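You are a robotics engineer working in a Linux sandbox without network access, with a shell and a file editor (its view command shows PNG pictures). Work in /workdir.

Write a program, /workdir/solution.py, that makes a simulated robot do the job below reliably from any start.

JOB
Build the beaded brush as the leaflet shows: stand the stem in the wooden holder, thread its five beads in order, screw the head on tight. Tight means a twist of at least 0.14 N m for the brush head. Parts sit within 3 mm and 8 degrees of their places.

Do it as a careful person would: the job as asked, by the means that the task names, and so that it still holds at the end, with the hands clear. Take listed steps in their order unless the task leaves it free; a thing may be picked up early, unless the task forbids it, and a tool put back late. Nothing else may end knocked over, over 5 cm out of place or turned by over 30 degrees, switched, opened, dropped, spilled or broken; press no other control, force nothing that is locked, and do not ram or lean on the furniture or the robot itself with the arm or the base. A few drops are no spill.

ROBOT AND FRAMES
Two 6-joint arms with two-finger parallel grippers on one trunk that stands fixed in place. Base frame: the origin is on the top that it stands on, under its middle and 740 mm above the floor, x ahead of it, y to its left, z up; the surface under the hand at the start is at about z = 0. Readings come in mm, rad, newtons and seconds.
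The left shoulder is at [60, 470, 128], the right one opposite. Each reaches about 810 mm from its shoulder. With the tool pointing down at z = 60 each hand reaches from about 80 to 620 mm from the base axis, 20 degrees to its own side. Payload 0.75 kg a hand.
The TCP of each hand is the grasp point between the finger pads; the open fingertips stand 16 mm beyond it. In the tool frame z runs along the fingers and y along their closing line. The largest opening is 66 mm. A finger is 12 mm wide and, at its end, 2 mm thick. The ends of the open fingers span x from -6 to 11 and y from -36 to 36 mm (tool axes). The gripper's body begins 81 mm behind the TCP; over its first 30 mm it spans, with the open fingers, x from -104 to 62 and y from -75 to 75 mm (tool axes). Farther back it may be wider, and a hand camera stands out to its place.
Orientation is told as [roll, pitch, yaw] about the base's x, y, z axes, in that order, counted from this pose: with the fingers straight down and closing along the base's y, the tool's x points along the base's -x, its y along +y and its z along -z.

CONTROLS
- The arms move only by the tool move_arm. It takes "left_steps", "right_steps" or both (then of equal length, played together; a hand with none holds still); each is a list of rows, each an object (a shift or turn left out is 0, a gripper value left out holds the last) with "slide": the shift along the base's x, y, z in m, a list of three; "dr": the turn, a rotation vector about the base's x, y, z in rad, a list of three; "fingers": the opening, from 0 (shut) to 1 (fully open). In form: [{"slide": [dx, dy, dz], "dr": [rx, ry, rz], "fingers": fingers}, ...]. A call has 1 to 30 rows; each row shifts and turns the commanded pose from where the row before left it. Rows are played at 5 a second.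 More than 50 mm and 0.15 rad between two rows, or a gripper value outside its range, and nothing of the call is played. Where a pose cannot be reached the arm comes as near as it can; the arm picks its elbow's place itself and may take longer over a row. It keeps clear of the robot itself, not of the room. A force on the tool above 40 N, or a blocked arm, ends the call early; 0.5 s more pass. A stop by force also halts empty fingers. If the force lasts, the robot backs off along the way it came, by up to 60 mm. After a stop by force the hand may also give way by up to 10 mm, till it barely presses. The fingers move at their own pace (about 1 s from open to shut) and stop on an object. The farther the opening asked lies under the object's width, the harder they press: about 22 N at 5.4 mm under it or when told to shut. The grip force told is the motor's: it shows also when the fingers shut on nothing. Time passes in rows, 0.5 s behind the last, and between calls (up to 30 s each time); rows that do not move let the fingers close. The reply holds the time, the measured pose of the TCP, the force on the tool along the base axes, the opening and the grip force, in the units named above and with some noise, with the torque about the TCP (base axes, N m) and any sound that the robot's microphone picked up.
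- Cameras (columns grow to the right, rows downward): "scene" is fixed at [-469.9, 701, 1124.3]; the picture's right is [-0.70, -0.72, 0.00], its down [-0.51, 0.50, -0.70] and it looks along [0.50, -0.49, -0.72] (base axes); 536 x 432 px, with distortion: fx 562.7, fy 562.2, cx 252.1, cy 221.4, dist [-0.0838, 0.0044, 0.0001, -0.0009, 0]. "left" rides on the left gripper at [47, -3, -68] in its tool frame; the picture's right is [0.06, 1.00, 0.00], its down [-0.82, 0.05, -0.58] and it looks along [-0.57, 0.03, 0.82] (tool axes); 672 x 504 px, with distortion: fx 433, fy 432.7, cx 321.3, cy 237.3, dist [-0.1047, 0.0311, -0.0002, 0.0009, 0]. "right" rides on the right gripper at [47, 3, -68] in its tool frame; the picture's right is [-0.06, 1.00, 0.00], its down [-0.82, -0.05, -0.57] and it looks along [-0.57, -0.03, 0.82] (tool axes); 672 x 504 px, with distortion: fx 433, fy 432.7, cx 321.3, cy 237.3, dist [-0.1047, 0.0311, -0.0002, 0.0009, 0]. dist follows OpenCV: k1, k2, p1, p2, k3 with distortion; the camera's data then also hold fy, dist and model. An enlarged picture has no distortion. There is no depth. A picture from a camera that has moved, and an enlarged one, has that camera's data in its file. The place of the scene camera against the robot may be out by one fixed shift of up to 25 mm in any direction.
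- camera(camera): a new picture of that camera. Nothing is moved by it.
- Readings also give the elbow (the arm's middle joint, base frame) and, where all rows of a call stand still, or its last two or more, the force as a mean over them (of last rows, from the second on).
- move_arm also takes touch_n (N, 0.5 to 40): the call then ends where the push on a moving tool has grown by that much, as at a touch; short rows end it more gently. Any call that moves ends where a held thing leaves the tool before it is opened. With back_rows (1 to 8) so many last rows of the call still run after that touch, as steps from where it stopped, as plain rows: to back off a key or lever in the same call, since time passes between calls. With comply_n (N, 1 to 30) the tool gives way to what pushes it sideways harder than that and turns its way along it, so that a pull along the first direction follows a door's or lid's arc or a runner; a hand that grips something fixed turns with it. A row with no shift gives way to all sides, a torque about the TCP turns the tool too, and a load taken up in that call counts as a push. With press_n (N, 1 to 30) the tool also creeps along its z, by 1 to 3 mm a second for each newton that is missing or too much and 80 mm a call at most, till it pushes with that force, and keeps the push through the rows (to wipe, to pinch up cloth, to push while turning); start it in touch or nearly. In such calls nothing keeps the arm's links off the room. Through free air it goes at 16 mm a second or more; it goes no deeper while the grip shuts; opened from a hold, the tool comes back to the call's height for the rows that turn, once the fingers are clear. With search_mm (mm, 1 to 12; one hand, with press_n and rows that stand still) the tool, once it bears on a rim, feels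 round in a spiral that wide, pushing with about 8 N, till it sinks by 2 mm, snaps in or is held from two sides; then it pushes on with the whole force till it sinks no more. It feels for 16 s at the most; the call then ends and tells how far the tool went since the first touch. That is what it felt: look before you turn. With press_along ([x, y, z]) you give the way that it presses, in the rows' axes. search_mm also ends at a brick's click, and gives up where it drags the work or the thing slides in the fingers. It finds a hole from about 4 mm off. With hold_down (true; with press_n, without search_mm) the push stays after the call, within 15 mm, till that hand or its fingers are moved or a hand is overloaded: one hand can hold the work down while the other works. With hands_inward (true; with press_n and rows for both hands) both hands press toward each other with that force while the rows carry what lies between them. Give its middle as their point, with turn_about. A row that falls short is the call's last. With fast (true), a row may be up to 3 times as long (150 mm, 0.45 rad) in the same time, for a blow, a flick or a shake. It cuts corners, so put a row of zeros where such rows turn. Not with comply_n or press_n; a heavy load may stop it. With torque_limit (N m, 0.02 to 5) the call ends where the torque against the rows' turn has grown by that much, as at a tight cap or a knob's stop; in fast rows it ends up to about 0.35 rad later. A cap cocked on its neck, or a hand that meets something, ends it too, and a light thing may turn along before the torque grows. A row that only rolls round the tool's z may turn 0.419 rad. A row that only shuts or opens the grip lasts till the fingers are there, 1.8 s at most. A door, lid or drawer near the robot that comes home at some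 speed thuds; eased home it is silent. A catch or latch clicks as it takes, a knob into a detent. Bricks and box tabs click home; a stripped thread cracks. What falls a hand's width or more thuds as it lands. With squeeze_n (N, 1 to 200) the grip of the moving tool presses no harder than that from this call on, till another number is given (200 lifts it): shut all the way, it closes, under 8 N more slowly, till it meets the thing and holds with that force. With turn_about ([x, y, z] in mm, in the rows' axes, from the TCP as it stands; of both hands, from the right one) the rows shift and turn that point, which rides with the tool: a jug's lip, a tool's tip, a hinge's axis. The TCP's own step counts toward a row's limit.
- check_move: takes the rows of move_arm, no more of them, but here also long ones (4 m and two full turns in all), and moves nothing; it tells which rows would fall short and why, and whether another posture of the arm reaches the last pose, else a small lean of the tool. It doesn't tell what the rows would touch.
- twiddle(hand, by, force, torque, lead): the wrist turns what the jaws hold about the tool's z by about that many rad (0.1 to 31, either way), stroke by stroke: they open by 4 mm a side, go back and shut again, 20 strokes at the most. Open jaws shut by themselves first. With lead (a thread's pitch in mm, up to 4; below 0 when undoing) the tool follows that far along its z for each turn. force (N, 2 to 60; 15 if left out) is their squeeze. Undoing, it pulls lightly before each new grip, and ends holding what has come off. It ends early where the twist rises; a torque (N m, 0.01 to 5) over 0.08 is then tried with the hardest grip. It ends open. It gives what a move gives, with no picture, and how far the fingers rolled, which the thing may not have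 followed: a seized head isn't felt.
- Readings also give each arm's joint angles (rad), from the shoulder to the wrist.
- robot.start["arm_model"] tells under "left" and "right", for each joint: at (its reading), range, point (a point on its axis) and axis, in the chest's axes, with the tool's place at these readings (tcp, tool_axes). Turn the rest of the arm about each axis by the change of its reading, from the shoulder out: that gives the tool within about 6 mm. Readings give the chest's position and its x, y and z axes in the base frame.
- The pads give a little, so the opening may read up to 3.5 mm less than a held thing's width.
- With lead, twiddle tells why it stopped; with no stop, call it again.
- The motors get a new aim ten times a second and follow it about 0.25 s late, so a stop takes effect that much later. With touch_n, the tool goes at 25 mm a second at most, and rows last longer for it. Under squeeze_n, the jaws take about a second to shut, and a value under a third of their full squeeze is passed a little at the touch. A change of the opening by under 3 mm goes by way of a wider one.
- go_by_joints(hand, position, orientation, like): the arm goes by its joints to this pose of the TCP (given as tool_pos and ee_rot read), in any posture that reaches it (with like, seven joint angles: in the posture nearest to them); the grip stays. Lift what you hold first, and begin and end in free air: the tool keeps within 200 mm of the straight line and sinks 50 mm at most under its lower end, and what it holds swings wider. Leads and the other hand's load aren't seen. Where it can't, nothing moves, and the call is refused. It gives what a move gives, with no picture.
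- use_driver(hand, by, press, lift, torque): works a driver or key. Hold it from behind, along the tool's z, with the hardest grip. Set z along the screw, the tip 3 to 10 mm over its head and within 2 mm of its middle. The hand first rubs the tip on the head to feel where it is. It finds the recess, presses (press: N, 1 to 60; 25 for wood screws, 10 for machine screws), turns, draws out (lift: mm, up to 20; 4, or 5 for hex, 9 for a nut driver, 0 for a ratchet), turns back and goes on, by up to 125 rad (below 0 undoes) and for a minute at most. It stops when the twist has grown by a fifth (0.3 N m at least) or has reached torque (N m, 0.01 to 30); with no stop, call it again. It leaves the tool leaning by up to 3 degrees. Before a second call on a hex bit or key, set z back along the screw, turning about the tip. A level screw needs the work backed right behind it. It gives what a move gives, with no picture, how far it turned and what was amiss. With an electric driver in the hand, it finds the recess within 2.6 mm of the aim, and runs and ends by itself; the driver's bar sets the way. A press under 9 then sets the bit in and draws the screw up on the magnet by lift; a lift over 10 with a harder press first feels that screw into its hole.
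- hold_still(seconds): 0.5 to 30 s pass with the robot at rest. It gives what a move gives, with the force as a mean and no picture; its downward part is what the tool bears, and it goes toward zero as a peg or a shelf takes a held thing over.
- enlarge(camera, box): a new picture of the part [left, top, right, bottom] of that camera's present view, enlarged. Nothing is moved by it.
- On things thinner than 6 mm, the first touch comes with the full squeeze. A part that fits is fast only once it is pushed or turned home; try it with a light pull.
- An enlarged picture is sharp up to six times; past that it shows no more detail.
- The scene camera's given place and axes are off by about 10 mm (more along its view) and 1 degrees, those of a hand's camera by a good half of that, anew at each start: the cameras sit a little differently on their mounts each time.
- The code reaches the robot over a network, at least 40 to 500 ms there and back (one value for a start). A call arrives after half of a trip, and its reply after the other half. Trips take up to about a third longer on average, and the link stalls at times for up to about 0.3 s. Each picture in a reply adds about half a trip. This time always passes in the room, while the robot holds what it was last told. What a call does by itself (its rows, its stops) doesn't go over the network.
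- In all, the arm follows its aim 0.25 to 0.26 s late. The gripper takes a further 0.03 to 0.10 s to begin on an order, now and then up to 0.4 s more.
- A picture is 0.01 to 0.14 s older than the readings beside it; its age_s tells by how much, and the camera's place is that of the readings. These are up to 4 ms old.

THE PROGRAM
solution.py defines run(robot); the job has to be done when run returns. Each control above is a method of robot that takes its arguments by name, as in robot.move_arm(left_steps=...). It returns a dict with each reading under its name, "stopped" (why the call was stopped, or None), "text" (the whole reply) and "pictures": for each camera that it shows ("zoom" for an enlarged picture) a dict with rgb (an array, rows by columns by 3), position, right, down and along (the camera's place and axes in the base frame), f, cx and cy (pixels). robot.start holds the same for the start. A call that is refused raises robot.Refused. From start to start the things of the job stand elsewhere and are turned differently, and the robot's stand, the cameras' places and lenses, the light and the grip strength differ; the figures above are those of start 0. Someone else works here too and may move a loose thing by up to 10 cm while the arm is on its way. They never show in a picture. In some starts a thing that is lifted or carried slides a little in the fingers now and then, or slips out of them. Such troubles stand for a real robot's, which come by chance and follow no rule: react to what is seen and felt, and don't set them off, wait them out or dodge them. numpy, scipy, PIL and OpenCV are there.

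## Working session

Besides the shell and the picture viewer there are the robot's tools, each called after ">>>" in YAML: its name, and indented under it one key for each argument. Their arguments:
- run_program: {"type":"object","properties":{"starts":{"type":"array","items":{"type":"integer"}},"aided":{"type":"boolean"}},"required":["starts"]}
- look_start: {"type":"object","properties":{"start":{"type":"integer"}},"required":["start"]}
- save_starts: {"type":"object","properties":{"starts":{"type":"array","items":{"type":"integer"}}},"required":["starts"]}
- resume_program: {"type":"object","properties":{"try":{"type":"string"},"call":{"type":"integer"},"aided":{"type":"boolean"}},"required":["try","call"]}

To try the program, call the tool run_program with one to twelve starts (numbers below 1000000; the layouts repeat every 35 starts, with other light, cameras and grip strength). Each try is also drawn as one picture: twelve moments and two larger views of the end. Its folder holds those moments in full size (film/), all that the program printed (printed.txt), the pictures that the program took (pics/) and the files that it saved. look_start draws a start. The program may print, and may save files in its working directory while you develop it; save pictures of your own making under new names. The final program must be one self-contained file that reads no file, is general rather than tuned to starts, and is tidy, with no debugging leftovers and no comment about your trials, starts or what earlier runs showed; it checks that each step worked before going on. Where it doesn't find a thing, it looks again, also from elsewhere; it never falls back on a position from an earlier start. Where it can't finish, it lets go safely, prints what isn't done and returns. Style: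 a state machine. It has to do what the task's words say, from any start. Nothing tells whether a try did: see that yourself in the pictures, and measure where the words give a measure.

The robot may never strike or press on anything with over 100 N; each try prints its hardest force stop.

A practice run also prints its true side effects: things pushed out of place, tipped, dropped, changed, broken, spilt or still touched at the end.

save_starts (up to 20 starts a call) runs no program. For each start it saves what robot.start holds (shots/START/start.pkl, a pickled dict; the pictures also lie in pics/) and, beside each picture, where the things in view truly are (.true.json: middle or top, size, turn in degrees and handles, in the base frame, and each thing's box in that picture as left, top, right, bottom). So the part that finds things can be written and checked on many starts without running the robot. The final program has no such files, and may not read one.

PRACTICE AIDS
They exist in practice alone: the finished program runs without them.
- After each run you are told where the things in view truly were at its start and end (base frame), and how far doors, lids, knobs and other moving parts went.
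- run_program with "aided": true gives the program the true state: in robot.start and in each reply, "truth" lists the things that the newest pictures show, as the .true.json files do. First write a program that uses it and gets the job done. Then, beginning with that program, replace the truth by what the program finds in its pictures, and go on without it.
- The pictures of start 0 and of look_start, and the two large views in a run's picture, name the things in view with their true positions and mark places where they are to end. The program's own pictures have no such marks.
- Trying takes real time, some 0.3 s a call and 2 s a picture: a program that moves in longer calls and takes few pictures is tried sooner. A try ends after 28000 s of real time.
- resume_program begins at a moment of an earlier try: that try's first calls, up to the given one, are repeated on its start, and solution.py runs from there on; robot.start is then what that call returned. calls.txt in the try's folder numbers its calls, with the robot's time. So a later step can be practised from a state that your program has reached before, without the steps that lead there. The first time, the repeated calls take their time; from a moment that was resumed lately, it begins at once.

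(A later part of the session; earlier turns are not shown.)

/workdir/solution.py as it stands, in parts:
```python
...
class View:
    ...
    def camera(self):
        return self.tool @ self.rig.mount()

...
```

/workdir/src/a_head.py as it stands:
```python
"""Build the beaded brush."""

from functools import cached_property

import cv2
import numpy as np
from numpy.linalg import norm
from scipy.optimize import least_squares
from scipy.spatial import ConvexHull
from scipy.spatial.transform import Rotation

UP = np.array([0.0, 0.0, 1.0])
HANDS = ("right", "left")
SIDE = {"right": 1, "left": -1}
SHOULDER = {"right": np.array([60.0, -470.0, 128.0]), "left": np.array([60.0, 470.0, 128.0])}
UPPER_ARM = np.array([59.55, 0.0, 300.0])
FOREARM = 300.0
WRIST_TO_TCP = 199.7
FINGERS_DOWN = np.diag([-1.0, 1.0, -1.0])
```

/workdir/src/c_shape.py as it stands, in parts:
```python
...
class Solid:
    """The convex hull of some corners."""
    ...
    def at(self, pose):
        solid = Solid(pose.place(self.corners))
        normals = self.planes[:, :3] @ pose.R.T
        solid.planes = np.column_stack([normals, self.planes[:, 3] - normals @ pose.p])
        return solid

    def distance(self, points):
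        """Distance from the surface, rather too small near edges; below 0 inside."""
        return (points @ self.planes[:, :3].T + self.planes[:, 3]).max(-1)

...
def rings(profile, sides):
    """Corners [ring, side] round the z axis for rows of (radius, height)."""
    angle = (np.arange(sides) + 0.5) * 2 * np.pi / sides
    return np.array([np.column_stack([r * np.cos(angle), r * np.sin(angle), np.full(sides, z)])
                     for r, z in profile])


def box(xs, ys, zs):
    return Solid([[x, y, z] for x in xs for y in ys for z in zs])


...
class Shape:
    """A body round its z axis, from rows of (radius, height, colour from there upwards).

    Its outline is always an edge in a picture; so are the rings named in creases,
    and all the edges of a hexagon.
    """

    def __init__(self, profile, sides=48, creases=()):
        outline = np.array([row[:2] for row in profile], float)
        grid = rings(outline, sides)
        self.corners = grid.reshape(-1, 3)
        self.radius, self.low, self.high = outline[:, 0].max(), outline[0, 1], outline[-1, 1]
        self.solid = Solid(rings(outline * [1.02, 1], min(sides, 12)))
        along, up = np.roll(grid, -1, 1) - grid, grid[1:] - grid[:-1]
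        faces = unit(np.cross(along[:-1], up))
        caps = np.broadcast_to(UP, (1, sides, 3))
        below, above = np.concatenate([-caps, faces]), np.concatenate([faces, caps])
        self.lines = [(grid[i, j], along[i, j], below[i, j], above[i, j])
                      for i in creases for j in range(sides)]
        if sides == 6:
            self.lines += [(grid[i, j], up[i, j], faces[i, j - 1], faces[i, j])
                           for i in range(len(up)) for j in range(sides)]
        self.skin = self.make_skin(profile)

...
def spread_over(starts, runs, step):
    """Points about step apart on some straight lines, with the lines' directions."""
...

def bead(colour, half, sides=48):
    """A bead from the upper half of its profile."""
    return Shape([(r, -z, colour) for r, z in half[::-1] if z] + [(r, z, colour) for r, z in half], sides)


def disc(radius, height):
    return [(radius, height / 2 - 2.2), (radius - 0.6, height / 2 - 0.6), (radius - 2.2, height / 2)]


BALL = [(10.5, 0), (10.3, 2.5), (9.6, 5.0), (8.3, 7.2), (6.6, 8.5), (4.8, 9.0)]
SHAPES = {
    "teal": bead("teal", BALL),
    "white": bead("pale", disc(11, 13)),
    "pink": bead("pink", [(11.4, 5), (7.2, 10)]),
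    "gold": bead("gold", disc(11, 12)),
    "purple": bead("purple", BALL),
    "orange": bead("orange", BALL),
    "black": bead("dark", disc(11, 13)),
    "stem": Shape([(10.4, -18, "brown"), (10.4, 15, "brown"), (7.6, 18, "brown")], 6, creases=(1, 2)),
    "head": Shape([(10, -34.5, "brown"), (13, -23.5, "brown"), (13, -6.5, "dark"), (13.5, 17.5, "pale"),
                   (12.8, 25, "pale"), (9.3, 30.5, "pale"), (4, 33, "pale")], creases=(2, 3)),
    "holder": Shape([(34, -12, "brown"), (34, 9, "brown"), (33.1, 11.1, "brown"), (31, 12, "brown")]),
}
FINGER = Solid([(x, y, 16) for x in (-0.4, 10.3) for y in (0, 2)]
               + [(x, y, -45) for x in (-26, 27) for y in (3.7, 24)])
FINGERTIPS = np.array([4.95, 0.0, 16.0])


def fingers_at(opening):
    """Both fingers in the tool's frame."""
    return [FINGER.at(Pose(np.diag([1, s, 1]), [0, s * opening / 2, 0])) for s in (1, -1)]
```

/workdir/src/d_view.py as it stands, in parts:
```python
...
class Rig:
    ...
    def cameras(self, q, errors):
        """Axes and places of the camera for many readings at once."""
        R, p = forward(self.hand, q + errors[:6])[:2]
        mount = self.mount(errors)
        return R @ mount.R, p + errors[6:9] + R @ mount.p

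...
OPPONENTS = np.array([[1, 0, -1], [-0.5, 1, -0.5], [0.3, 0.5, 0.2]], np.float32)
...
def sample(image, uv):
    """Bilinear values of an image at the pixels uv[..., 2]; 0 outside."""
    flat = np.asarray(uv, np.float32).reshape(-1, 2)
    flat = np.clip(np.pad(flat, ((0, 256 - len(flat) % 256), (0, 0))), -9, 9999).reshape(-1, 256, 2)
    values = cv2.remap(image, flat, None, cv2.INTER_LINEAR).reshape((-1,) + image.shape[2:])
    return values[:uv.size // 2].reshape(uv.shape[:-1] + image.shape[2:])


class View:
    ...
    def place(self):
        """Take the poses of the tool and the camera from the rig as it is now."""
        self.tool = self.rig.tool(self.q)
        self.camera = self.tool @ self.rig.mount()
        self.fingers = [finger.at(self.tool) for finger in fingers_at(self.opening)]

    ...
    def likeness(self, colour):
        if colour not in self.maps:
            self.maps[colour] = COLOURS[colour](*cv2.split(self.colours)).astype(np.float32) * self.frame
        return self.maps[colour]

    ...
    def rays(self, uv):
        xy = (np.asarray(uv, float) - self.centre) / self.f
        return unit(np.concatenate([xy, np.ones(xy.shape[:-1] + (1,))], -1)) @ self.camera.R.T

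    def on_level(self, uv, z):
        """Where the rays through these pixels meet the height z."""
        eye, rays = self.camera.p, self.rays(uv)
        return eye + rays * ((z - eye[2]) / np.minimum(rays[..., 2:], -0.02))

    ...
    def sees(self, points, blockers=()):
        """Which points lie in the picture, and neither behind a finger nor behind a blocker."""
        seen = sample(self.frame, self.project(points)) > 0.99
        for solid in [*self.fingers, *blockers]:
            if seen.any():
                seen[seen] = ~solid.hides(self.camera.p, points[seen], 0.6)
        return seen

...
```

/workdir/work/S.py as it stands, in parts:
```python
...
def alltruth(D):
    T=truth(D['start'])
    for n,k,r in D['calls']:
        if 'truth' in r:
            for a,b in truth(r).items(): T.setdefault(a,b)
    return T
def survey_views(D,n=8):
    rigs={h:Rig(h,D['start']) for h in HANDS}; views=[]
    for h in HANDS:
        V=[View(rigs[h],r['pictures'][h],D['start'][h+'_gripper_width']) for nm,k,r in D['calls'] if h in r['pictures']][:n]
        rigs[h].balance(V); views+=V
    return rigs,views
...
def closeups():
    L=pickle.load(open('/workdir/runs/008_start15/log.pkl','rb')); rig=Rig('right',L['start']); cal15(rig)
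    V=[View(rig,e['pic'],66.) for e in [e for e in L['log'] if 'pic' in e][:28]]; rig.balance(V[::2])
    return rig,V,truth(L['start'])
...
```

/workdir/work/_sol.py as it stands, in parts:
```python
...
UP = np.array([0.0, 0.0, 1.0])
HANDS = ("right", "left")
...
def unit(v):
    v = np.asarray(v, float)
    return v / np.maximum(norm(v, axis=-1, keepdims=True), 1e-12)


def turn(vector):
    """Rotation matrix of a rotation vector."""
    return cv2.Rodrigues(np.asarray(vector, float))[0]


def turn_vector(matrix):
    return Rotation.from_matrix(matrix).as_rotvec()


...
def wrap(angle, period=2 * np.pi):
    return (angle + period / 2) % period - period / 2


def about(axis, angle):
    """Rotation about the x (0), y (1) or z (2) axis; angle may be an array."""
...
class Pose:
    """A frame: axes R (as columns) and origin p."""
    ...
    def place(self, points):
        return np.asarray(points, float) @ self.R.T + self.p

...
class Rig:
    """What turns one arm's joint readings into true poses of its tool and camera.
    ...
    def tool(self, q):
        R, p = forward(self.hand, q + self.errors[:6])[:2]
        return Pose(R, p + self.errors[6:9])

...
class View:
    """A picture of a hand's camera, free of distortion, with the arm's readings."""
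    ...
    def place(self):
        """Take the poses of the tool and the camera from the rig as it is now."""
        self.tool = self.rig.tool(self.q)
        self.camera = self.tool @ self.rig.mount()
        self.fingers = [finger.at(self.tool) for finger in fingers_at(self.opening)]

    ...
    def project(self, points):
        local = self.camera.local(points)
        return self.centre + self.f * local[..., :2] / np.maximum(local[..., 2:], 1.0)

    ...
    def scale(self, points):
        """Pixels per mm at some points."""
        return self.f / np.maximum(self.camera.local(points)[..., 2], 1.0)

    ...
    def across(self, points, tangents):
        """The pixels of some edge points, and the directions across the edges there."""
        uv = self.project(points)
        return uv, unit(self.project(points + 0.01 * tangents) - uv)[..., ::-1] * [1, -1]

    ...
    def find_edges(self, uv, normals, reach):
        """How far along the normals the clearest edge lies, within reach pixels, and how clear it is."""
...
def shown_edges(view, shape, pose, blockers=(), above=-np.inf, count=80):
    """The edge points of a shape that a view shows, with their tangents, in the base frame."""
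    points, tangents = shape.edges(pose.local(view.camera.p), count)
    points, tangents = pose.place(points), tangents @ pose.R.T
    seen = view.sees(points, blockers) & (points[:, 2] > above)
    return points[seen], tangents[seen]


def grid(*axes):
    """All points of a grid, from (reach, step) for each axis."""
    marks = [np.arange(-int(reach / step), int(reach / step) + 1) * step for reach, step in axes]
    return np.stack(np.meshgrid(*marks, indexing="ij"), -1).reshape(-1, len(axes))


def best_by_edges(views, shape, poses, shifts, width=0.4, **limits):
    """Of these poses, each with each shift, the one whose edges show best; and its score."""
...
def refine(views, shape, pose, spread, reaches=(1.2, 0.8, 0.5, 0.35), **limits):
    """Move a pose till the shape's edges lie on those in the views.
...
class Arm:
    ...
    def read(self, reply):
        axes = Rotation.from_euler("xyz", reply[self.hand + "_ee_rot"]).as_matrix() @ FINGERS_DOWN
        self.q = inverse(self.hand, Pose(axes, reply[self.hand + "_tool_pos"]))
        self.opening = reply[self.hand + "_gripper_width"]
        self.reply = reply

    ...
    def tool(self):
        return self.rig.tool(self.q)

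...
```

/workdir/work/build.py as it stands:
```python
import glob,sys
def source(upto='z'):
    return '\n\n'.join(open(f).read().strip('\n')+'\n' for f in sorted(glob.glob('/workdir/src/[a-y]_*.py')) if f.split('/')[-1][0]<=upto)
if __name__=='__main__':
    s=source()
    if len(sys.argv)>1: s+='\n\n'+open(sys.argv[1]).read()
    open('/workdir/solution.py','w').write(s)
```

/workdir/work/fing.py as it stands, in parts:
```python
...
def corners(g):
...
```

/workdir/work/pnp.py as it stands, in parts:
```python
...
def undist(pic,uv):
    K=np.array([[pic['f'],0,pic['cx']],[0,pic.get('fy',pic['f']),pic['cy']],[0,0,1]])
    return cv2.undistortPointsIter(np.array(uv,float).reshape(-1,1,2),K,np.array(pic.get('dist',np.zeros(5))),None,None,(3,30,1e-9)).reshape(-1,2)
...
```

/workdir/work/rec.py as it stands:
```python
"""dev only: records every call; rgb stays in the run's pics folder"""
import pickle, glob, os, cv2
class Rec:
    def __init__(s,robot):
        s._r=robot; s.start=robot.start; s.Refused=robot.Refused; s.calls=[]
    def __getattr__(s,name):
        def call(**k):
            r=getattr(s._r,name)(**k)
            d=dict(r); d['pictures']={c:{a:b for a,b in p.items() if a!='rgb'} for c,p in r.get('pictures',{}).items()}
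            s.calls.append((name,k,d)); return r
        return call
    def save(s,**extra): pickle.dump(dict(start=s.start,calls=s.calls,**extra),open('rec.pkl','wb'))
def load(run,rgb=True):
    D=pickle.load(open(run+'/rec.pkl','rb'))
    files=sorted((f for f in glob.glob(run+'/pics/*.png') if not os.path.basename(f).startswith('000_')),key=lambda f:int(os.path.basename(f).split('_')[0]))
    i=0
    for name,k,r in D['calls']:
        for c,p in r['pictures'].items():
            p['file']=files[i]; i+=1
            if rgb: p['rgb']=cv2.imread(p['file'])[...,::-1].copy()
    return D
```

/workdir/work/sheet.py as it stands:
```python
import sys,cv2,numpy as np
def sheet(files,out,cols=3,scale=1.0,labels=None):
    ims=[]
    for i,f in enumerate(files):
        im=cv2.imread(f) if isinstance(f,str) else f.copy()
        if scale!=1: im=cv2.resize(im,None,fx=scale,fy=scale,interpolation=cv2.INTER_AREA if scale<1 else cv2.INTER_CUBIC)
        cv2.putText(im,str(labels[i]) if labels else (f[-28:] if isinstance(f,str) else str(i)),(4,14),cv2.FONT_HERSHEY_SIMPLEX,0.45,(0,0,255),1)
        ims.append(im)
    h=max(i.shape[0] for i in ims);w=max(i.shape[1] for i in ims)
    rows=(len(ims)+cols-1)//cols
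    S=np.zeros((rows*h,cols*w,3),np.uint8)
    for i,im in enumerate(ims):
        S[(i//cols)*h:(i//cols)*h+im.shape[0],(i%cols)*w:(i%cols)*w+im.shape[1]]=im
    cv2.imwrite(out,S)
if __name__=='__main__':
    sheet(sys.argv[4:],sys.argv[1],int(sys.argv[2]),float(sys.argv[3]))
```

View /workdir/work/s0.png

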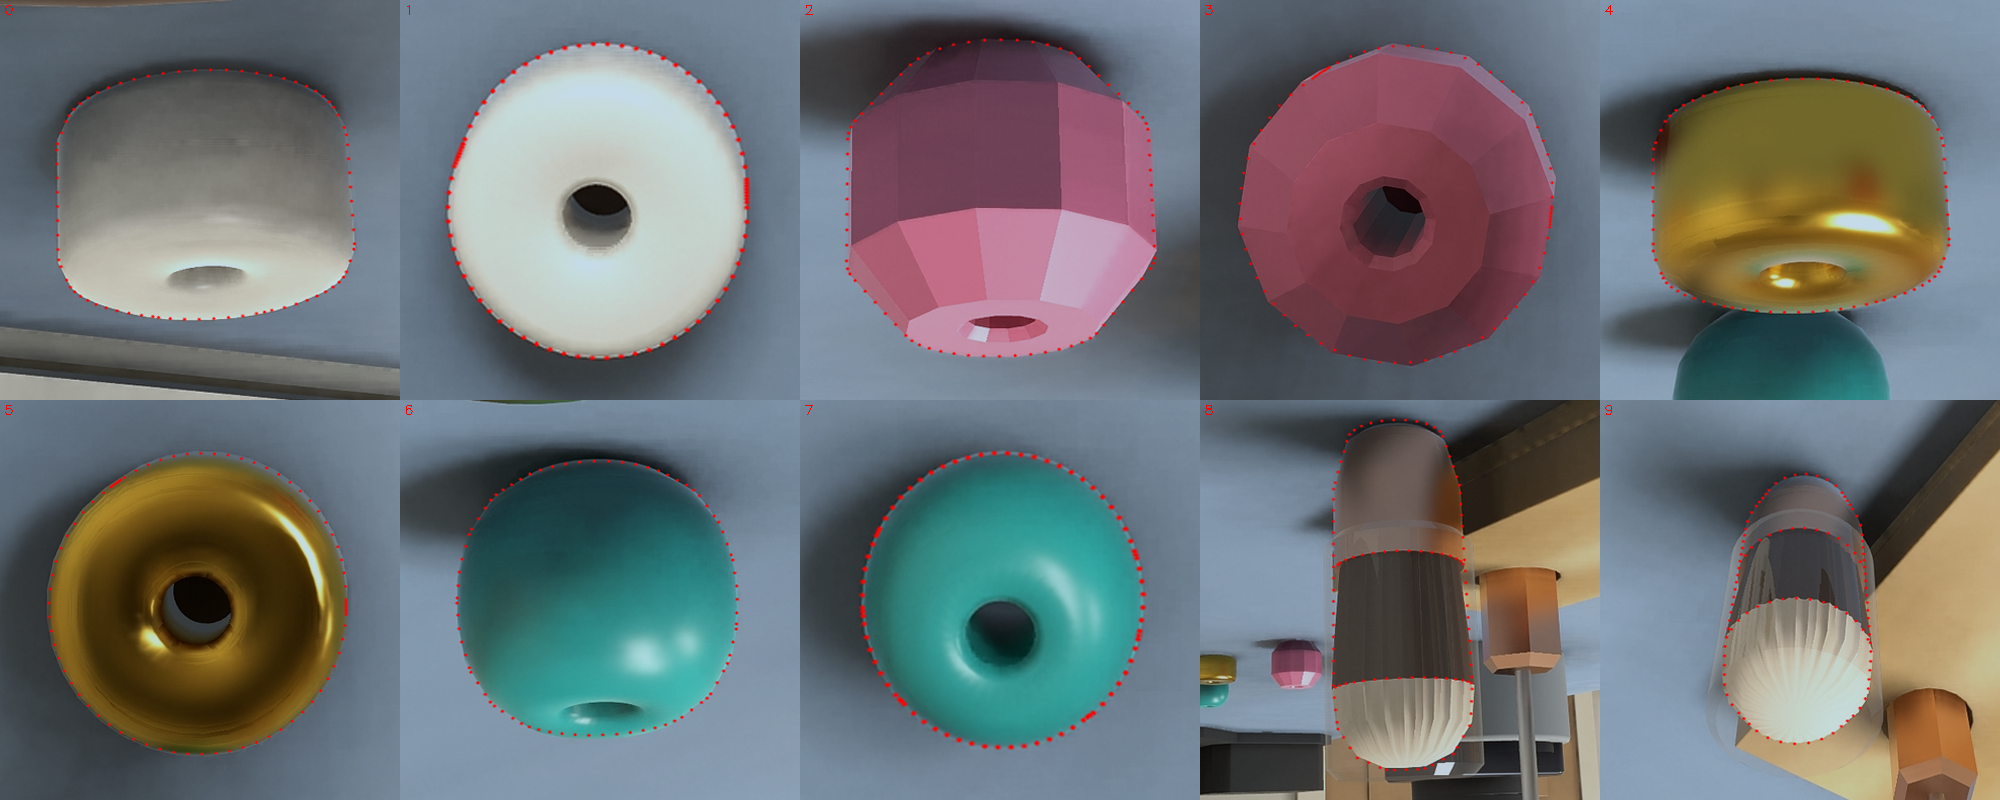

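```bash
cd /workdir && python3 - <<'E'
p='src/c_shape.py'; s=open(p).read()
s=s.replace("if sides == 6:","if sides <= 12:").replace("and all the edges of a hexagon.","and the long edges of a prism.")
s=s.replace('''def bead(colour, half, sides=48):
    """A bead from the upper half of its profile."""
    return Shape([(r, -z, colour) for r, z in half[::-1] if z] + [(r, z, colour) for r, z in half], sides)
''','''def bead(colour, half, **facets):
    """A bead from the upper half of its profile."""
    return Shape([(r, -z, colour) for r, z in half[::-1] if z] + [(r, z, colour) for r, z in half], **facets)
''')
open(p,'w').write(s)
E
cd work && cat > t10.py <<'E'
from S import *
from scipy.optimize import minimize
rig,V,T=closeups()
def cost(shape,vs,poses):
    c=0
    for v,p in zip(vs,poses):
        p,_=refine([v],shape,p,[5,5,5,.01,.01,.2],reaches=(.5,.35,.25))
        P,t=shown_edges(v,shape,p,count=200); uv,n=v.across(P,t); s=v.scale(P); o,w=v.find_edges(uv,n,.5*s.mean()); c+=np.mean(np.minimum(abs(o/s),.3))
    return c/len(vs)
def start(n,idx):
    t=T[n+' bead']; pose=Pose(np.eye(3),np.r_[t['centre'][:2],np.mean(t['foot_top_z'])]); vs=[V[i] for i in idx]
    pose,_=refine(vs,SHAPES[n],pose,[3,3,3,.001,.001,.001]); return vs,[pose]*len(vs)
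def rounded(R,h,c): return [(R-c+c*np.cos(a),h/2-c+c*np.sin(a)) for a in np.linspace(0,np.pi/2,5)]
for n,idx,h in(('white',(1,3),13),('gold',(9,11),12)):
    vs,ps=start(n,idx)
    for hh in(h-.4,h,h+.4): print(n,hh,[(c,round(cost(bead('pale',rounded(11,hh,c)),vs,ps),3)) for c in(1.5,2,2.5,3,3.5)])
vs,ps=start('teal',(13,15))
def sup(n,m,H): return [(10.5*np.cos(a)**(2/n),H*np.sin(a)**(2/m)) for a in np.linspace(0,1.5,12)]
r=minimize(lambda x:cost(bead('teal',sup(*x)),vs,ps),[2.6,2.6,9],method='Nelder-Mead',options=dict(maxfev=120)); print(r.x,r.fun,cost(SHAPES['teal'],vs,ps)); print(np.array(sup(*r.x)).T)
vs,ps=start('pink',(5,7))
mk=lambda x:bead('pink',[(11.5,x[0]),(x[1],x[2])],sides=12,creases=(1,2,3))
p,sc=best_by_edges(vs,mk([5,7.2,10]),[Pose(about(2,a),ps[0].p) for a in np.radians(np.arange(0,30,3))],grid((.6,.2),(.6,.2),(.6,.2)),width=.2); ps=[p,p]; print(sc,turn_vector(p.R))
r=minimize(lambda x:cost(mk(x),vs,ps),[5,7.2,10],method='Nelder-Mead',options=dict(maxfev=120)); print(r.x,r.fun)
# fingers
import fing
sets=[]
for s in(0,4,12,17,25,27,32,33):
    D=load(f'../runs/011_start{s}')
    for h in HANDS:
        rg=Rig(h,D['start']); P=[r['pictures'][h] for nm,k,r in D['calls'] if h in r['pictures']][:8]; w=D['start'][h+'_gripper_width']
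        M=dict(P[0]); M['rgb']=np.mean([p['rgb'] for p in P],0).astype(np.uint8); g=M['rgb'].max(2).astype(np.float32); g*=130/np.median(g[:120])
        c=fing.corners(g); xy=fing.undist(M,[c[0][0],c[1][0],c[0][1],c[1][1]]); Dd=np.c_[xy,np.ones(4)]@rg.told_mount.R.T
        def pair(a,b):
            t=np.linalg.lstsq(np.c_[-a,b],[0,w,0],rcond=None)[0]; return (a*t[0]+b*t[1])/2
        rg.fingertips=rg.told_mount.R.T@((pair(Dd[0],Dd[1])+pair(Dd[2],Dd[3]))/2); rg.gains/=130; sets.append(View(rg,M,w))
pickle.dump([(v.rig.hand,v.rig.fingertips) for v in sets],open('ft.pkl','wb'))
def lines(x,w):
    xa,xb,toe,t0,t1,x1,x2,x3=x; L=[]
    for s in(1,-1):
        f=lambda a,b,z:[a,s*(w/2+b),z]
        L+=[(f(-.4,0,16),f(x1,0,16)),(f(-.4,0,16),f(xa,toe,-14)),(f(x2,t0,16),f(xb,t1,-14))]
    L=np.array(L); a=np.linspace(.12,.88,12)[:,None,None]
    return (L[:,0]+a*(L[:,1]-L[:,0])).reshape(-1,3),np.tile(unit(L[:,1]-L[:,0]),(12,1))
x=np.array([-12,15,1.8,2,11,10.3,10,0.]); X=np.r_[x,np.zeros(6*len(sets))]
def proj(X,i,v):
    P,t=lines(X[:8],v.opening); d=X[8+6*i:14+6*i]; P=(P-FINGERTIPS)@turn(d[3:]).T+FINGERTIPS+d[:3]; return v.tool.place(P),t@v.tool.R.T
for reach in(14,8,4,3):
    ob=[]
    for i,v in enumerate(sets):
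        uv,n=v.across(*proj(X,i,v)); o,w=v.find_edges(uv,n,reach); ob.append((uv+o[:,None]*n,n,v.frame[uv[:,1].astype(int).clip(0,540),uv[:,0].astype(int).clip(0,700)]))
    res=lambda X:np.concatenate([((v.project(proj(X,i,v)[0])-ob[i][0])*ob[i][1]).sum(1)*ob[i][2] for i,v in enumerate(sets)]+[X[8:]/np.tile([1,1,1,.01,.01,.01],len(sets)),(X[:8]-x)*[.1,.1,.5,.5,.1,9,.5,9]])
    r=least_squares(res,X,loss='soft_l1'); X=r.x; print(X[:8],np.median(abs(r.fun)),X[8:].reshape(-1,6)[:,:3].mean(0),X[8:].reshape(-1,6)[:,:3].std(0))
E
time python3 t10.py
```

```text
white 12.6 [(1.5, np.float64(0.039)), (2, np.float64(0.029)), (2.5, np.float64(0.063)), (3, np.float64(0.123)), (3.5, np.float64(0.131))]
white 13 [(1.5, np.float64(0.061)), (2, np.float64(0.031)), (2.5, np.float64(0.04)), (3, np.float64(0.078)), (3.5, np.float64(0.105))]
white 13.4 [(1.5, np.float64(0.079)), (2, np.float64(0.052)), (2.5, np.float64(0.034)), (3, np.float64(0.06)), (3.5, np.float64(0.093))]
gold 11.6 [(1.5, np.float64(0.067)), (2, np.float64(0.064)), (2.5, np.float64(0.086)), (3, np.float64(0.093)), (3.5, np.float64(0.11))]
gold 12 [(1.5, np.float64(0.08)), (2, np.float64(0.063)), (2.5, np.float64(0.065)), (3, np.float64(0.084)), (3.5, np.float64(0.086))]
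gold 12.4 [(1.5, np.float64(0.096)), (2, np.float64(0.078)), (2.5, np.float64(0.066)), (3, np.float64(0.072)), (3.5, np.float64(0.084))]
[ 2.37  2.41 10.15] 0.04082687103654857 0.06284333417194203
[[10.5  10.42 10.17  9.76  9.2   8.48  7.61  6.61  5.47  4.19  2.76  1.12]
 [ 0.    1.93  3.41  4.72  5.88  6.92  7.81  8.57  9.19  9.65  9.97 10.13]]
0.4701191482357725 [0.   0.   0.42]
[ 4.81  7.13 10.02] 0.021858429025748985
[-10.88  15.68   2.86   2.35  13.79  10.3    9.41  -0.  ] 0.08521887760884403 [0.03 0.05 0.  ] [0.09 0.09 0.03]
[-10.63  15.77   2.7    2.    14.44  10.3    9.55   0.  ] 0.07574382301079248 [0.02 0.04 0.  ] [0.09 0.08 0.03]
[-10.59  15.77   2.68   1.96  14.46  10.3    9.56   0.  ] 0.0703940880402261 [0.02 0.04 0.  ] [0.09 0.08 0.03]
[-10.58  15.78   2.67   1.92  14.41  10.3    9.57  -0.  ] 0.07032301119199526 [0.02 0.04 0.  ] [0.09 0.08 0.03]
real	0m11.126s
user	0m14.952s
sys	0m0.363s
```

```bash
cd /workdir && python3 - <<'E'
p='src/c_shape.py'; s=open(p).read()
a=s.index("def disc("); 
s=s[:a]+'''def disc(radius, height):
    return [(radius - 2.2 + 2.2 * np.cos(a), height / 2 - 2.2 + 2.2 * np.sin(a)) for a in np.linspace(0, np.pi / 2, 5)]


class Wire:
    """Straight edges, given by their ends."""

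    def __init__(self, ends):
        self.ends = np.array(ends, float)

    def edges(self, eye, count):
        runs = self.ends[:, 1] - self.ends[:, 0]
        return spread_over(self.ends[:, 0], runs, norm(runs, axis=1).sum() / count)


def loop(corners):
    return np.stack([corners, np.roll(corners, -1, 0)], 1)


BALL = [(10.5, 0), (10.42, 1.9), (10.17, 3.4), (9.76, 4.7), (9.2, 5.9), (8.48, 6.9), (7.61, 7.8), (6.61, 8.57),
        (5.8, 9)]
SHAPES = {
    "teal": bead("teal", BALL),
    "white": bead("pale", disc(11, 13)),
    "pink": bead("pink", [(11.5, 4.8), (7.15, 10)], sides=12, creases=(1, 2)),
    "gold": bead("gold", disc(11, 12)),
    "purple": bead("purple", BALL),
    "orange": bead("orange", BALL),
    "black": bead("dark", disc(11, 13)),
    "stem": Shape([(10.4, -18, "brown"), (10.4, 15, "brown"), (7.6, 18, "brown")], 6, creases=(1, 2)),
    "head": Shape([(10, -34.5, "brown"), (13, -23.5, "brown"), (13, -6.5, "dark"), (13.5, 17.5, "pale"),
                   (12.8, 25, "pale"), (9.3, 30.5, "pale"), (4, 33, "pale")], creases=(2, 3)),
    "holder": Shape([(34, -12, "brown"), (34, 9, "brown"), (33.1, 11.1, "brown"), (31, 12, "brown")]),
}
SPARES = ("orange", "black")

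# The stem's frame lies in its hexagonal foot; the rod ends STEM_TIP above it.
STEM_TIP = 106.0
SOCKET_FLOOR = 10.0
SOCKET = Wire(loop(rings([(12.45, 12)], 6)[0]))

# The leaflet's frame lies under its middle, with x towards its back.
PANEL = np.array([(-96.5, -210, 0), (-96.5, 210, 0), (37.5, 210, 265), (37.5, -210, 265)])
LEAFLET = Solid([*PANEL, (96.5, -210, 0), (96.5, 210, 0)])

FINGERTIPS = np.array([4.95, 0.0, 16.0])
FINGER = Solid([(-0.4, 0, 16), (10.3, 0, 16), (9.6, 1.9, 16), (-0.4, 1.9, 16),
                (-21.1, 5.5, -45), (22, 5.5, -45), (22.2, 27.3, -45), (-21, 27.3, -45)])
KNUCKLE = box((-30, 30), (5, 28), (-81, -45))


def finger_places(opening):
    return [Pose(np.diag([1, side, 1]), [0, side * opening / 2, 0]) for side in (1, -1)]


def finger_edges(opening):
    """The edges by which the ends of the fingers show in their camera."""
    ends = np.array([[(-0.4, 0, 16), (10.3, 0, 16)], [(-0.4, 0, 16), (-7.2, 1.8, -4)],
                     [(9.6, 1.9, 16), (12.7, 8.2, 1)]])
    return Wire(np.vstack([place.place(ends) for place in finger_places(opening)]))
'''
open(p,'w').write(s)
p='src/d_view.py'; s=open(p).read()
s=s.replace("self.fingers = [finger.at(self.tool) for finger in fingers_at(self.opening)]","self.fingers = [solid.at(self.tool @ side) for side in finger_places(self.opening)\n                        for solid in (FINGER, KNUCKLE)]")
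open(p,'w').write(s)
p='src/a_head.py'; s=open(p).read()
s=s.replace("from functools","import copy\nfrom functools")
open(p,'w').write(s)
E
cat >> src/e_fit.py <<'E'


def blobs(view, colour):
    """Middles and areas of the patches of a colour, and how much paper lies round each."""
    mask = cv2.morphologyEx(np.uint8(view.likeness(colour) > 0.5), cv2.MORPH_CLOSE, np.ones((3, 3)))
    mask = cv2.morphologyEx(mask, cv2.MORPH_OPEN, np.ones((3, 3)))
    found = []
    for contour in cv2.findContours(mask, cv2.RETR_CCOMP, cv2.CHAIN_APPROX_SIMPLE)[0]:
        hull = cv2.convexHull(contour)
        moments = cv2.moments(hull)
        if moments["m00"] > 25 and cv2.contourArea(contour, oriented=True) < 0:
            middle = np.array([moments["m10"], moments["m01"]]) / moments["m00"]
            around = middle + 1.8 * np.sqrt(moments["m00"] / np.pi) * rings([(1, 0)], 24)[0, :, :2]
            found.append((middle, moments["m00"], sample(view.likeness("pale"), around).mean()))
    return found


def sightings(view, colour, height, area, sizes=(0.25, 2.0)):
    """Pixels and places of the patches that could be a thing of about this area (mm2) at this height."""
    found = []
    for middle, pixels, paper in blobs(view, colour):
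        place = view.on_level(middle, height)
        slant = view.rays(middle) @ view.camera.axis
        size = pixels * slant / view.scale(place) ** 2 / area
        if sizes[0] < size < sizes[1] and paper < 0.65 and on_table(place):
            found.append((middle, place))
    return found


def on_table(place):
    return -130 < place[0] < 680 and abs(place[1]) < 560


def colour_match(views, shape, axes, places, blockers=()):
    """For many poses of a shape: how well (up to 1) its colours show in the views, and in how many."""
    total, shown = np.zeros(len(places)), np.zeros(len(places))
    for view in views:
        rows = np.nonzero(view.sees(places, blockers) | view.sees(places + 0.7 * shape.high * axes[:, :, 2], blockers))[0]
        if not len(rows):
            continue
        R, p, fits, shares = axes[rows].transpose(0, 2, 1), places[rows, None], [], []
        for colour, skin in shape.skin.items():
            points = skin[:, 0] @ R + p
            facing = ((skin[:, 1] @ R) * unit(view.camera.p - points)).sum(-1).clip(0)
            facing[facing < 0.25] = 0
            weight = facing.copy()
            weight[facing > 0] *= view.sees(points[facing > 0], blockers)
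            fits.append((weight * sample(view.likeness(colour), view.project(points))).sum(1))
            shares.append((weight.sum(1), facing.sum(1)))
        seen, whole = np.sum(shares, 0)
        fit = np.sum(fits, 0) / (seen + 1e-9)
        if len(shape.skin) == 1:
            ring = rings([(1.3 * np.hypot(shape.radius, 0.5 * shape.high), 0)], 16)[0] @ view.camera.R.T
            fit -= sample(view.likeness(colour), view.project(p + ring)).mean(1)
        total[rows] += fit * seen / (whole + 1e-9)
        shown[rows] += seen / (whole + 1e-9)
    return total / (shown + 0.3), shown


def find_fingertips(views):
    """Measure where the camera sits against the fingertips, which show alike in all these views."""
    view = copy.copy(views[0])
    view.image = np.mean([each.image for each in views], 0)
    view.colours = cv2.transform(np.log(view.image + 0.04), OPPONENTS)
    view.fingers = []
    edges = finger_edges(view.opening)
    pose = view.tool
    for reach, step in ((21, 1.4), (2, 0.4)):
        pose = best_by_edges([view], edges, [pose], grid(*[(reach, step)] * 3), width=step)[0]
    pose, share = refine([view], edges, pose, [3] * 3 + [0.01] * 3)
    if share > 0.4:
        view.rig.fingertips = view.camera.local(pose.place(FINGERTIPS))
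    return share > 0.4


def adjust(rigs, marks):
    """Find the rigs' errors from marks seen in many views.

    marks: {name: (place, heights that it may have, [(view, pixel), ...])}. Returns their places.
    """
    names = list(marks)
    seen = [(i, view, uv) for i, name in enumerate(names) for view, uv in marks[name][2]]
    groups = []
    for rig in rigs:
        own = [(i, view.q, (uv - view.centre) / view.f) for i, view, uv in seen if view.rig is rig]
        groups.append([np.array(column) for column in zip(*own)])

    def misses(x):
        places, out = x[24:].reshape(-1, 3), []
        for rig, errors, group in zip(rigs, x[:24].reshape(2, 12), groups):
            if group:
                R, p = rig.cameras(group[1], errors)
                local = np.einsum("nji,nj->ni", R, places[group[0]] - p)
                out.append(((local[:, :2] / local[:, 2:] - group[2]) / 0.0015).ravel())
        heights = [min(abs(place[2] - z) for z in marks[name][1]) for name, place in zip(names, places)]
        return np.concatenate([*out, np.array(heights) / 0.7])

    def residuals(x, tolerance):
        miss = misses(x)
        return np.r_[np.sign(miss) * tolerance * np.sqrt(np.log1p((miss / tolerance) ** 2)), x[:24] / spread[:24]]

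    x = np.concatenate([rig.errors for rig in rigs] + [marks[name][0] for name in names])
    spread = np.r_[Rig.SPREAD, Rig.SPREAD, np.full(3 * len(names), 10.0)]
    for tolerance in (30, 6, 1.5):
        x = least_squares(residuals, x, x_scale=spread, args=(tolerance,), max_nfev=30, ftol=1e-4).x
    for rig, errors in zip(rigs, x[:24].reshape(2, 12)):
        rig.errors = errors
    return dict(zip(names, x[24:].reshape(-1, 3)))
E
cat > src/f_world.py <<'E'
# --------------------------------------------------------------------------
# What is on the table
# --------------------------------------------------------------------------

def rest_heights(name):
    """The heights that a thing's middle has when it stands on the table or on the flat board."""
    return [SHAPES[name].high] if name == "holder" else [SHAPES[name].high, SHAPES[name].high + 10]


def first_marks(views):
    """The things of a colour of their own, found in the views of rigs that are still far off."""
    marks = {}
    for name, area in (("teal", 330), ("purple", 330), ("pink", 380), ("orange", 330), ("holder", 3800)):
        colour, height = next(iter(SHAPES[name].skin)), SHAPES[name].high
        seen = [(view, uv, place) for view in views
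                for uv, place in sightings(view, colour, height, area, sizes=(0.6, 1.5))]
        if seen:
            places = np.array([place for _, _, place in seen])
            near = norm(places[:, None] - places, axis=2) < 60
            group = np.nonzero(near[near.sum(1).argmax()])[0]
            if len(group) > 1:
                marks[name] = np.median(places[group], 0), rest_heights(name), [seen[i][:2] for i in group]
    return marks
E
mv src/g_arm.py src/h_arm.py
cd work && cat > t11.py <<'E'
from S import *
def check(rigs,views,T):
    out=[]
    for h in HANDS:
        e=[]
        for v in views:
            if v.rig.hand!=h: continue
            for n in('teal','purple','pink','orange'):
                if n+' bead' not in T: continue
                P=np.array(T[n+' bead']['centre']); s=[norm(p-P) for u,p in sightings(v,n,P[2],340,(.7,1.4))]
                if s and min(s)<40: e.append(min(s))
        out.append(np.round([np.median(e),np.max(e)],1))
    return out
if __name__=='__main__':
  for run in sorted(glob.glob('../runs/011_*')):
    D=load(run); rigs,views=survey_views(D); T=alltruth(D); t=time.time()
    ok=[find_fingertips([v for v in views if v.rig is rigs[h]]) for h in HANDS]
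    for v in views: v.place()
    M=first_marks(views); P=adjust(list(rigs.values()),M)
    for v in views: v.place()
    print(run[-7:],ok,{n:len(m[2]) for n,m in M.items()},*[P[n]-T[n+' bead']['centre'] for n in P if n+' bead' in T][:2],P.get('holder'),*check(rigs,views,T),'%.1fs'%(time.time()-t))
E
python3 t11.py
```

```text
_start0 [np.True_, np.True_] {'teal': 11, 'purple': 9, 'pink': 8, 'orange': 7, 'holder': 9} [-0.27 -0.23  0.25] [ 0.65 -0.51  0.13] [179.64 -50.2   12.46] [1.1 2.5] [1.1 1.9] 1.0s
start11 [np.True_, np.True_] {'teal': 10, 'purple': 2, 'pink': 7, 'orange': 6, 'holder': 8} [-1.66 -0.17  0.14] [-2.43  1.17  0.06] [279.3   99.46  11.89] [1.6 2.3] [1.8 3.2] 1.0s
start12 [np.True_, np.True_] {'teal': 6, 'purple': 5, 'pink': 7, 'orange': 7, 'holder': 6} [-2.48 -4.46 -0.28] [-2.5  -1.96  0.29] [ 178.67 -103.84   12.04] [4.8 5.6] [2.4 4.3] 0.8s
start17 [np.True_, np.True_] {'teal': 8, 'purple': 7, 'pink': 10, 'orange': 9, 'holder': 10} [-3.25 -1.55  0.12] [-1.82 -0.31  0.83] [ 277.86 -102.12   11.46] [3.5 4.4] [2.2 8. ] 0.8s
start19 [np.True_, np.True_] {'teal': 9, 'purple': 8, 'pink': 4, 'orange': 7, 'holder': 8} [ 5.51 -1.06  0.02] [3.65 2.43 0.22] [ 186.2  -100.03   11.95] [4.9 5.9] [4.5 6. ] 0.7s
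start23 [np.True_, np.True_] {'teal': 10, 'purple': 8, 'pink': 10, 'orange': 10, 'holder': 10} [-5.82  0.62  0.2 ] [-5.3   0.26  0.24] [ 275.89 -100.07   11.58] [5.3 6.6] [5.6 7.2] 0.7s
start25 [np.True_, np.True_] {'teal': 4, 'purple': 8, 'pink': 10, 'orange': 9, 'holder': 10} [-3.88 -5.11  0.32] [-4.69 -5.77  0.23] [ 276.75 -105.32   11.26] [6.7 7.5] [6.1 9.1] 0.8s
start27 [np.True_, np.True_] {'teal': 11, 'purple': 6, 'pink': 9, 'orange': 9, 'holder': 4} [-3.41  0.7   0.03] [-4.19 -0.56  0.22] [ 176.15 -100.19   11.97] [4.  4.4] [3.8 5.7] 0.8s
start29 [np.True_, np.True_] {'teal': 11, 'purple': 9, 'pink': 4, 'orange': 5, 'holder': 10} [ 0.57 -0.37 -0.52] [-0.    0.88  0.67] [180.64  -0.34  12.21] [1.2 4.1] [1.5 4.2] 0.8s
start32 [np.True_, np.True_] {'teal': 9, 'purple': 8, 'pink': 7, 'orange': 9, 'holder': 10} [ 3.76 -0.42  0.11] [3.36 0.38 0.33] [ 334.03 -100.34   12.07] [3.9 4.9] [3.9 4.7] 0.8s
start33 [np.True_, np.True_] {'teal': 6, 'purple': 12, 'pink': 4, 'orange': 7, 'holder': 10} [1.34 1.11 0.42] [ 1.01  0.49 -0.22] [181.32 -99.82  12.13] [1.7 2.5] [1.5 2.6] 0.8s
_start4 [np.True_, np.True_] {'teal': 8, 'purple': 11, 'pink': 9, 'orange': 9, 'holder': 8} [ 1.33 -0.65  1.02] [ 1.83  0.2  -0.27] [ 182.51 -100.81   12.  ] [1.8 2.7] [1.8 3.3] 0.9s
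```

```bash
cd /workdir && python3 - <<'E'
p='src/c_shape.py'; s=open(p).read()
s=s.replace('''FINGERTIPS = np.array''','''# The trunk's foot, and the two boards (length, width, height).
POST = Shape([(45, -20, "dark"), (45, 20, "dark")])
FLAT_BOARD, STEM_BOARD = (200, 100, 10), (130, 70, 18)

FINGERTIPS = np.array''')
open(p,'w').write(s)
E
cat >> src/f_world.py <<'E'


def flat(x, y, yaw, z=0.0):
    return Pose(about(2, yaw), [x, y, z])


def best_flat_pose(views, colour, points, weights, start, stages, blockers=()):
    """The place and yaw at which points of weight 1 show a colour and those of weight -1 the table.

    stages: (reach, step) of the shifts and (reach, step) of the yaw, from coarse to fine.
    """
    best = np.array(start, float)
    for shift, yaw in stages:
        poses = best + grid(shift, shift, yaw)
        places = points @ about(2, poses[:, 2]).transpose(0, 2, 1) + poses[:, None] * [1, 1, 0]
        score, shown = np.zeros(len(poses)), np.ones(len(poses))
        for view in views:
            free = view.frame.copy()
            for solid in [*view.fingers, *blockers]:
                if view.camera.local(solid.corners)[:, 2].min() > 1:
                    cv2.fillConvexPoly(free, cv2.convexHull(view.project(solid.corners).astype(np.int32)), 0)
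            signs = cv2.blur((view.likeness(colour) - view.likeness("table")) * free, (5, 5))
            values = sample(signs, view.project(places)) * weights
            score += np.where(values < 0, 2 * values, values).sum(1)
            shown += abs(values).sum(1)
        best = poses[score.argmax()]
    return flat(*best), (score / shown)[score.argmax()]


def find_leaflet(views):
    share = np.linspace(0.02, 0.98, 7)[:, None, None]
    row = np.linspace(PANEL[0], PANEL[1], 40)[1::4] + [0, 2, 0]
    paper = (row + share * (PANEL[3] - PANEL[0])).reshape(-1, 3)
    table = np.vstack([row - [8, 0, 0], [(x, y, 0) for x in (-115, -95) for y in (-222, 222)]])
    points, weights = np.vstack([paper, table]), np.r_[np.ones(len(paper)), -2 * np.ones(len(table))]
    stages = [((300, 30), (0.6, 0.2)), ((32, 8), (0.2, 0.05)), ((8, 2), (0.045, 0.015))]
    pose, score = best_flat_pose(views, "pale", points, weights, (470, 0, 0), stages)
    edges = Wire(loop(PANEL))
    return refine(views, edges, pose, [4, 4, 0, 0, 0, 0.02], reaches=(6, 3, 2))[0], score


def ground_map(views, colour, height, blockers, step=5):
    """The places on the table, and how well all views agree on a colour there at some height."""
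    xs, ys = np.arange(-100, 620, step), np.arange(-480, 480, step)
    places = np.stack(np.meshgrid(xs, ys, [height], indexing="ij"), -1)[:, :, 0].astype(float)
    total, count = np.zeros(places.shape[:2]), np.full(places.shape[:2], 0.3)
    for view in views:
        seen = view.sees(places, blockers)
        total += seen * sample(view.likeness(colour), view.project(places))
        count += seen
    return places, total / count


def find_boards(views, blockers):
    """The poses of the two wooden boards, by their sizes; a board that is not seen is left out."""
    places, wood = ground_map(views, "wood", 14, blockers)
    boards = {}
    for size in (FLAT_BOARD, STEM_BOARD):
        half, best = np.array(size[:2]) / 2, (0, None)
        for yaw in np.arange(0, np.pi, np.pi / 18):
            inside = np.all(abs(grid((120, 5), (120, 5)) @ about(2, yaw)[:2, :2]) < half, 1).reshape(49, 49)
            cover = cv2.filter2D(wood, -1, inside / inside.sum(), borderType=cv2.BORDER_CONSTANT)
            if cover.max() > best[0]:
                best = cover.max(), (*places.reshape(-1, 3)[cover.argmax(), :2], yaw)
        if best[0] < 0.3:
            continue
        top = box(*[(-h, h) for h in half], [size[2]]).corners[[0, 1, 3, 2]]
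        rim = Wire(loop(top)).edges(None, 40)[0]
        inward = np.where(abs(rim[:, :2]) > half - 0.01, np.sign(rim[:, :2]), 0) @ np.eye(2, 3)
        points = np.vstack([rim - 4 * inward, rim + 4 * inward - size[2] * UP])
        stages = [((12, 3), (0.15, 0.05)), ((3, 1), (0.045, 0.015))]
        boards[size] = best_flat_pose(views, "wood", points, np.repeat([1, -1], len(rim)), best[1], stages,
                                      blockers)[0]
        wood[np.all(abs(boards[size].local(places)[..., :2]) < half + 8, -1)] = 0
    return boards


def attitudes(tilts, spins=(0.0,), steps=24):
    """Axes that lean by each tilt towards all sides, each turned about itself by each spin."""
    return np.array([about(2, way) @ about(1, tilt) @ about(2, spin) for tilt in tilts for spin in spins
                     for way in (np.arange(steps) * 2 * np.pi / steps if tilt else [0.0])])


def guesses(name, views):
    """Poses (axes and places) that a thing could have, by the patches of colour in the views."""
    shape, axes, places = SHAPES[name], [], []
    if name == "head":
        ways = [("pale", 600, 22, 56.5, attitudes([0])), ("pale", 600, 22, 66.5, attitudes([0])),
                ("pale", 500, 22, 15, attitudes([np.pi / 2])), ("pale", 500, 22, 26, attitudes([1.35, np.pi / 2]))]
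    elif name == "stem":
        ways = [("brown", 450, 6, 30, attitudes([0])), ("brown", 600, 0, 10, attitudes([np.pi / 2], [np.pi / 2]))]
    else:
        area = 3800 if name == "holder" else 350
        ways = [(next(iter(shape.skin)), area, 0, height, attitudes([0])) for height in rest_heights(name)]
    for colour, area, offset, height, turns in ways:
        found = [place for view in views for _, place in sightings(view, colour, height, area)]
        for i, place in enumerate(found):
            if all(norm(place - other) > 2.5 for other in found[:i]):
                axes.append(turns)
                places.append(place - offset * turns[:, :, 2])
    return (np.concatenate(axes), np.concatenate(places)) if axes else (np.zeros((0, 3, 3)), np.zeros((0, 3)))


def locate(name, views, blockers, allowed=lambda places: True):
    """The likeliest pose of a thing in some views, with its score; None if nothing looks like it."""
    shape = SHAPES[name]
    axes, places = guesses(name, views)
    keep = np.ones(len(places), bool) & allowed(places)
    for solid in blockers:
        keep &= solid.distance(places) > 0
    if not keep.any():
        return None, 0.0
    axes, places = axes[keep], places[keep]
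    best = colour_match(views, shape, axes, places, blockers)[0].argmax()
    places = places[best] + grid((4, 2), (4, 2), (4, 2))
    scores = colour_match(views, shape, np.repeat(axes[best][None], len(places), 0), places, blockers)[0]
    return Pose(axes[best], places[scores.argmax()]), scores.max()
E
cd work && cat > t12.py <<'E'
from S import *
TN={'head':'brush head','stem':'brush stem'}
for run in sorted(glob.glob('../runs/011_*')):
    D=load(run); rigs,views=survey_views(D); T=alltruth(D); t=time.time()
    ok=[find_fingertips([v for v in views if v.rig is rigs[h]]) for h in HANDS]
    for v in views: v.place()
    M=first_marks(views); P=adjust(list(rigs.values()),M)
    for v in views: v.place()
    off=np.median([P[n]-T[n+' bead']['centre'] for n in P if n+' bead' in T],0)*[1,1,0]
    L,sc=find_leaflet(views); t1=time.time()
    yaw=lambda p:np.degrees(np.arctan2(p.R[1,0],p.R[0,0]))
    print(run[-7:],'leaf',(L.p-off-T['leaflet']['centre'])[:2],'%.1f %.2f'%(yaw(L)-90-T['leaflet']['yaw'],sc),end=' ')
    bl=[LEAFLET.at(L)]; B=find_boards(views,bl); t2=time.time()
    for s,p in B.items(): tt=T['parts board%d'%s[0]]; print('B',(p.p-off-tt['centre'])[:2],'%.1f'%wrap(yaw(p)-tt['yaw'],180),end=' ')
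    print()
    for n in('holder','head','stem','teal','white','pink','gold','purple','orange','black'):
        p,sc=locate(n,views,bl)
        if p is None: print(n,None,end='; '); continue
        if n in('holder','head'): bl.append(SHAPES[n].solid.at(p))
        if n=='holder': continue
        c=p.place([0,0,44]) if n=='stem' else p.p
        print(n,'%.0f(%.2f)'%(norm(c-off-T.get(TN.get(n,n+' bead'),{'centre':0})['centre']),sc),end='; ')
    print('t %.1f %.1f %.1f'%(t1-t,t2-t1,time.time()-t2))
E
python3 t12.py
```

```text
_start0 leaf [ 1.4  10.19] 0.2 0.99 B [-0.07  0.37] 0.0 B [1.93 1.37] 0.0 
head 5(0.86); stem 3(0.57); teal 1(0.92); white 2(0.86); pink 2(0.92); gold 3(0.78); purple 1(0.95); orange 4(0.76); black 5(0.57); t 1.2 0.3 4.5
start11 leaf [ 8.18 15.93] -0.1 0.99 B [ 0.83 -2.08] 0.1 B [ 0.83 -2.08] -0.3 
head 407(0.83); stem 5(0.56); teal 0(0.96); white 1(0.90); pink 1(0.95); gold 4(0.82); purple 1(0.87); orange 3(0.83); black 4(0.58); t 1.2 0.3 5.5
start12 leaf [ 2.45 -2.33] 0.2 0.99 B [ 2.28 -0.59] 0.0 B [ 2.28 -0.59] 0.4 
head 5(0.75); stem 4(0.53); teal 4(0.92); white 3(0.90); pink 1(0.95); gold 3(0.70); purple 1(0.92); orange 0(0.84); black 247(0.55); t 1.0 0.3 6.1
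start17 leaf [12.36 47.08] -1.1 0.91 B [ 2.28 -0.54] 0.0 B [-1.72  0.46] -1.0 
head 4(0.66); stem 5(0.49); teal 1(0.94); white 2(0.86); pink 1(0.95); gold 1(0.86); purple 2(0.93); orange 1(0.89); black 1(0.64); t 1.0 0.3 7.0
start19 leaf [4.82 8.18] 0.1 1.00 B [ 1.74 -0.94] 0.0 B [3.74 0.06] 0.9 
head 4(0.79); stem 4(0.65); teal 2(0.92); white 2(0.90); pink 1(0.68); gold 4(0.90); purple 2(0.96); orange 0(0.83); black 3(0.53); t 1.1 0.4 6.5
start23 leaf [3.12 1.87] 0.6 1.00 B [ 1.37 -0.51] 0.0 B [0.37 0.49] -0.1 
head 911(0.88); stem 3(0.54); teal 1(0.93); white 2(0.89); pink 0(0.95); gold 2(0.77); purple 0(0.93); orange 1(0.89); black 4(0.62); t 1.2 0.4 5.9
start25 leaf [ 2.98 -0.46] -0.2 1.00 B [ 2.28 -0.05] 0.0 B [-0.72  0.95] -0.1 
head 3(0.75); stem 4(0.60); teal 2(0.91); white 2(0.91); pink 1(0.95); gold 2(0.81); purple 1(0.94); orange 2(0.89); black 2(0.73); t 1.0 0.3 7.3
start27 leaf [ 2.96 -0.22] 0.2 1.00 B [ 0.87 -0.56] 0.0 B [0.87 0.44] -0.0 
head 625(0.69); stem 3(0.54); teal 0(0.96); white 2(0.94); pink 0(0.97); gold 1(0.91); purple 1(0.80); orange 1(0.84); black 3(0.52); t 1.0 0.3 6.5
start29 leaf [ 0.99 -8.19] -0.5 0.96 B [ 1.72 -0.99] 0.0 B [ 2.72 -1.99] 0.0 
head 4(0.77); stem 296(0.39); teal 3(0.94); white 4(0.65); pink 2(0.64); gold 2(0.72); purple 1(0.93); orange 3(0.71); black 4(0.62); t 1.0 0.3 6.0
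start32 leaf [ 3.19 10.14] -0.0 1.00 B [ 2.44 -0.88] 0.0 B [-5.56  4.12] -2.0 
head 3(0.79); stem 4(0.48); teal 0(0.92); white 2(0.79); pink 2(0.93); gold 2(0.79); purple 0(0.92); orange 1(0.75); black 2(0.70); t 0.9 0.3 5.8
start33 leaf [3.82 6.41] -0.4 1.00 B [ 0.53 -0.76] 0.0 B [-4.47  1.24] -0.7 
head 2(0.81); stem 2(0.61); teal 1(0.90); white 2(0.91); pink 0(0.88); gold 2(0.85); purple 1(0.95); orange 1(0.80); black 3(0.53); t 1.1 0.3 4.5
_start4 leaf [ 0.5  43.09] -0.5 0.91 B [ 0.44 -0.57] 0.1 B [3.44 1.43] 0.9 
head 3(0.77); stem 4(0.51); teal 1(0.83); white 2(0.74); pink 0(0.92); gold 0(0.90); purple 1(0.94); orange 0(0.85); black 1(0.74); t 1.0 0.3 6.4
```

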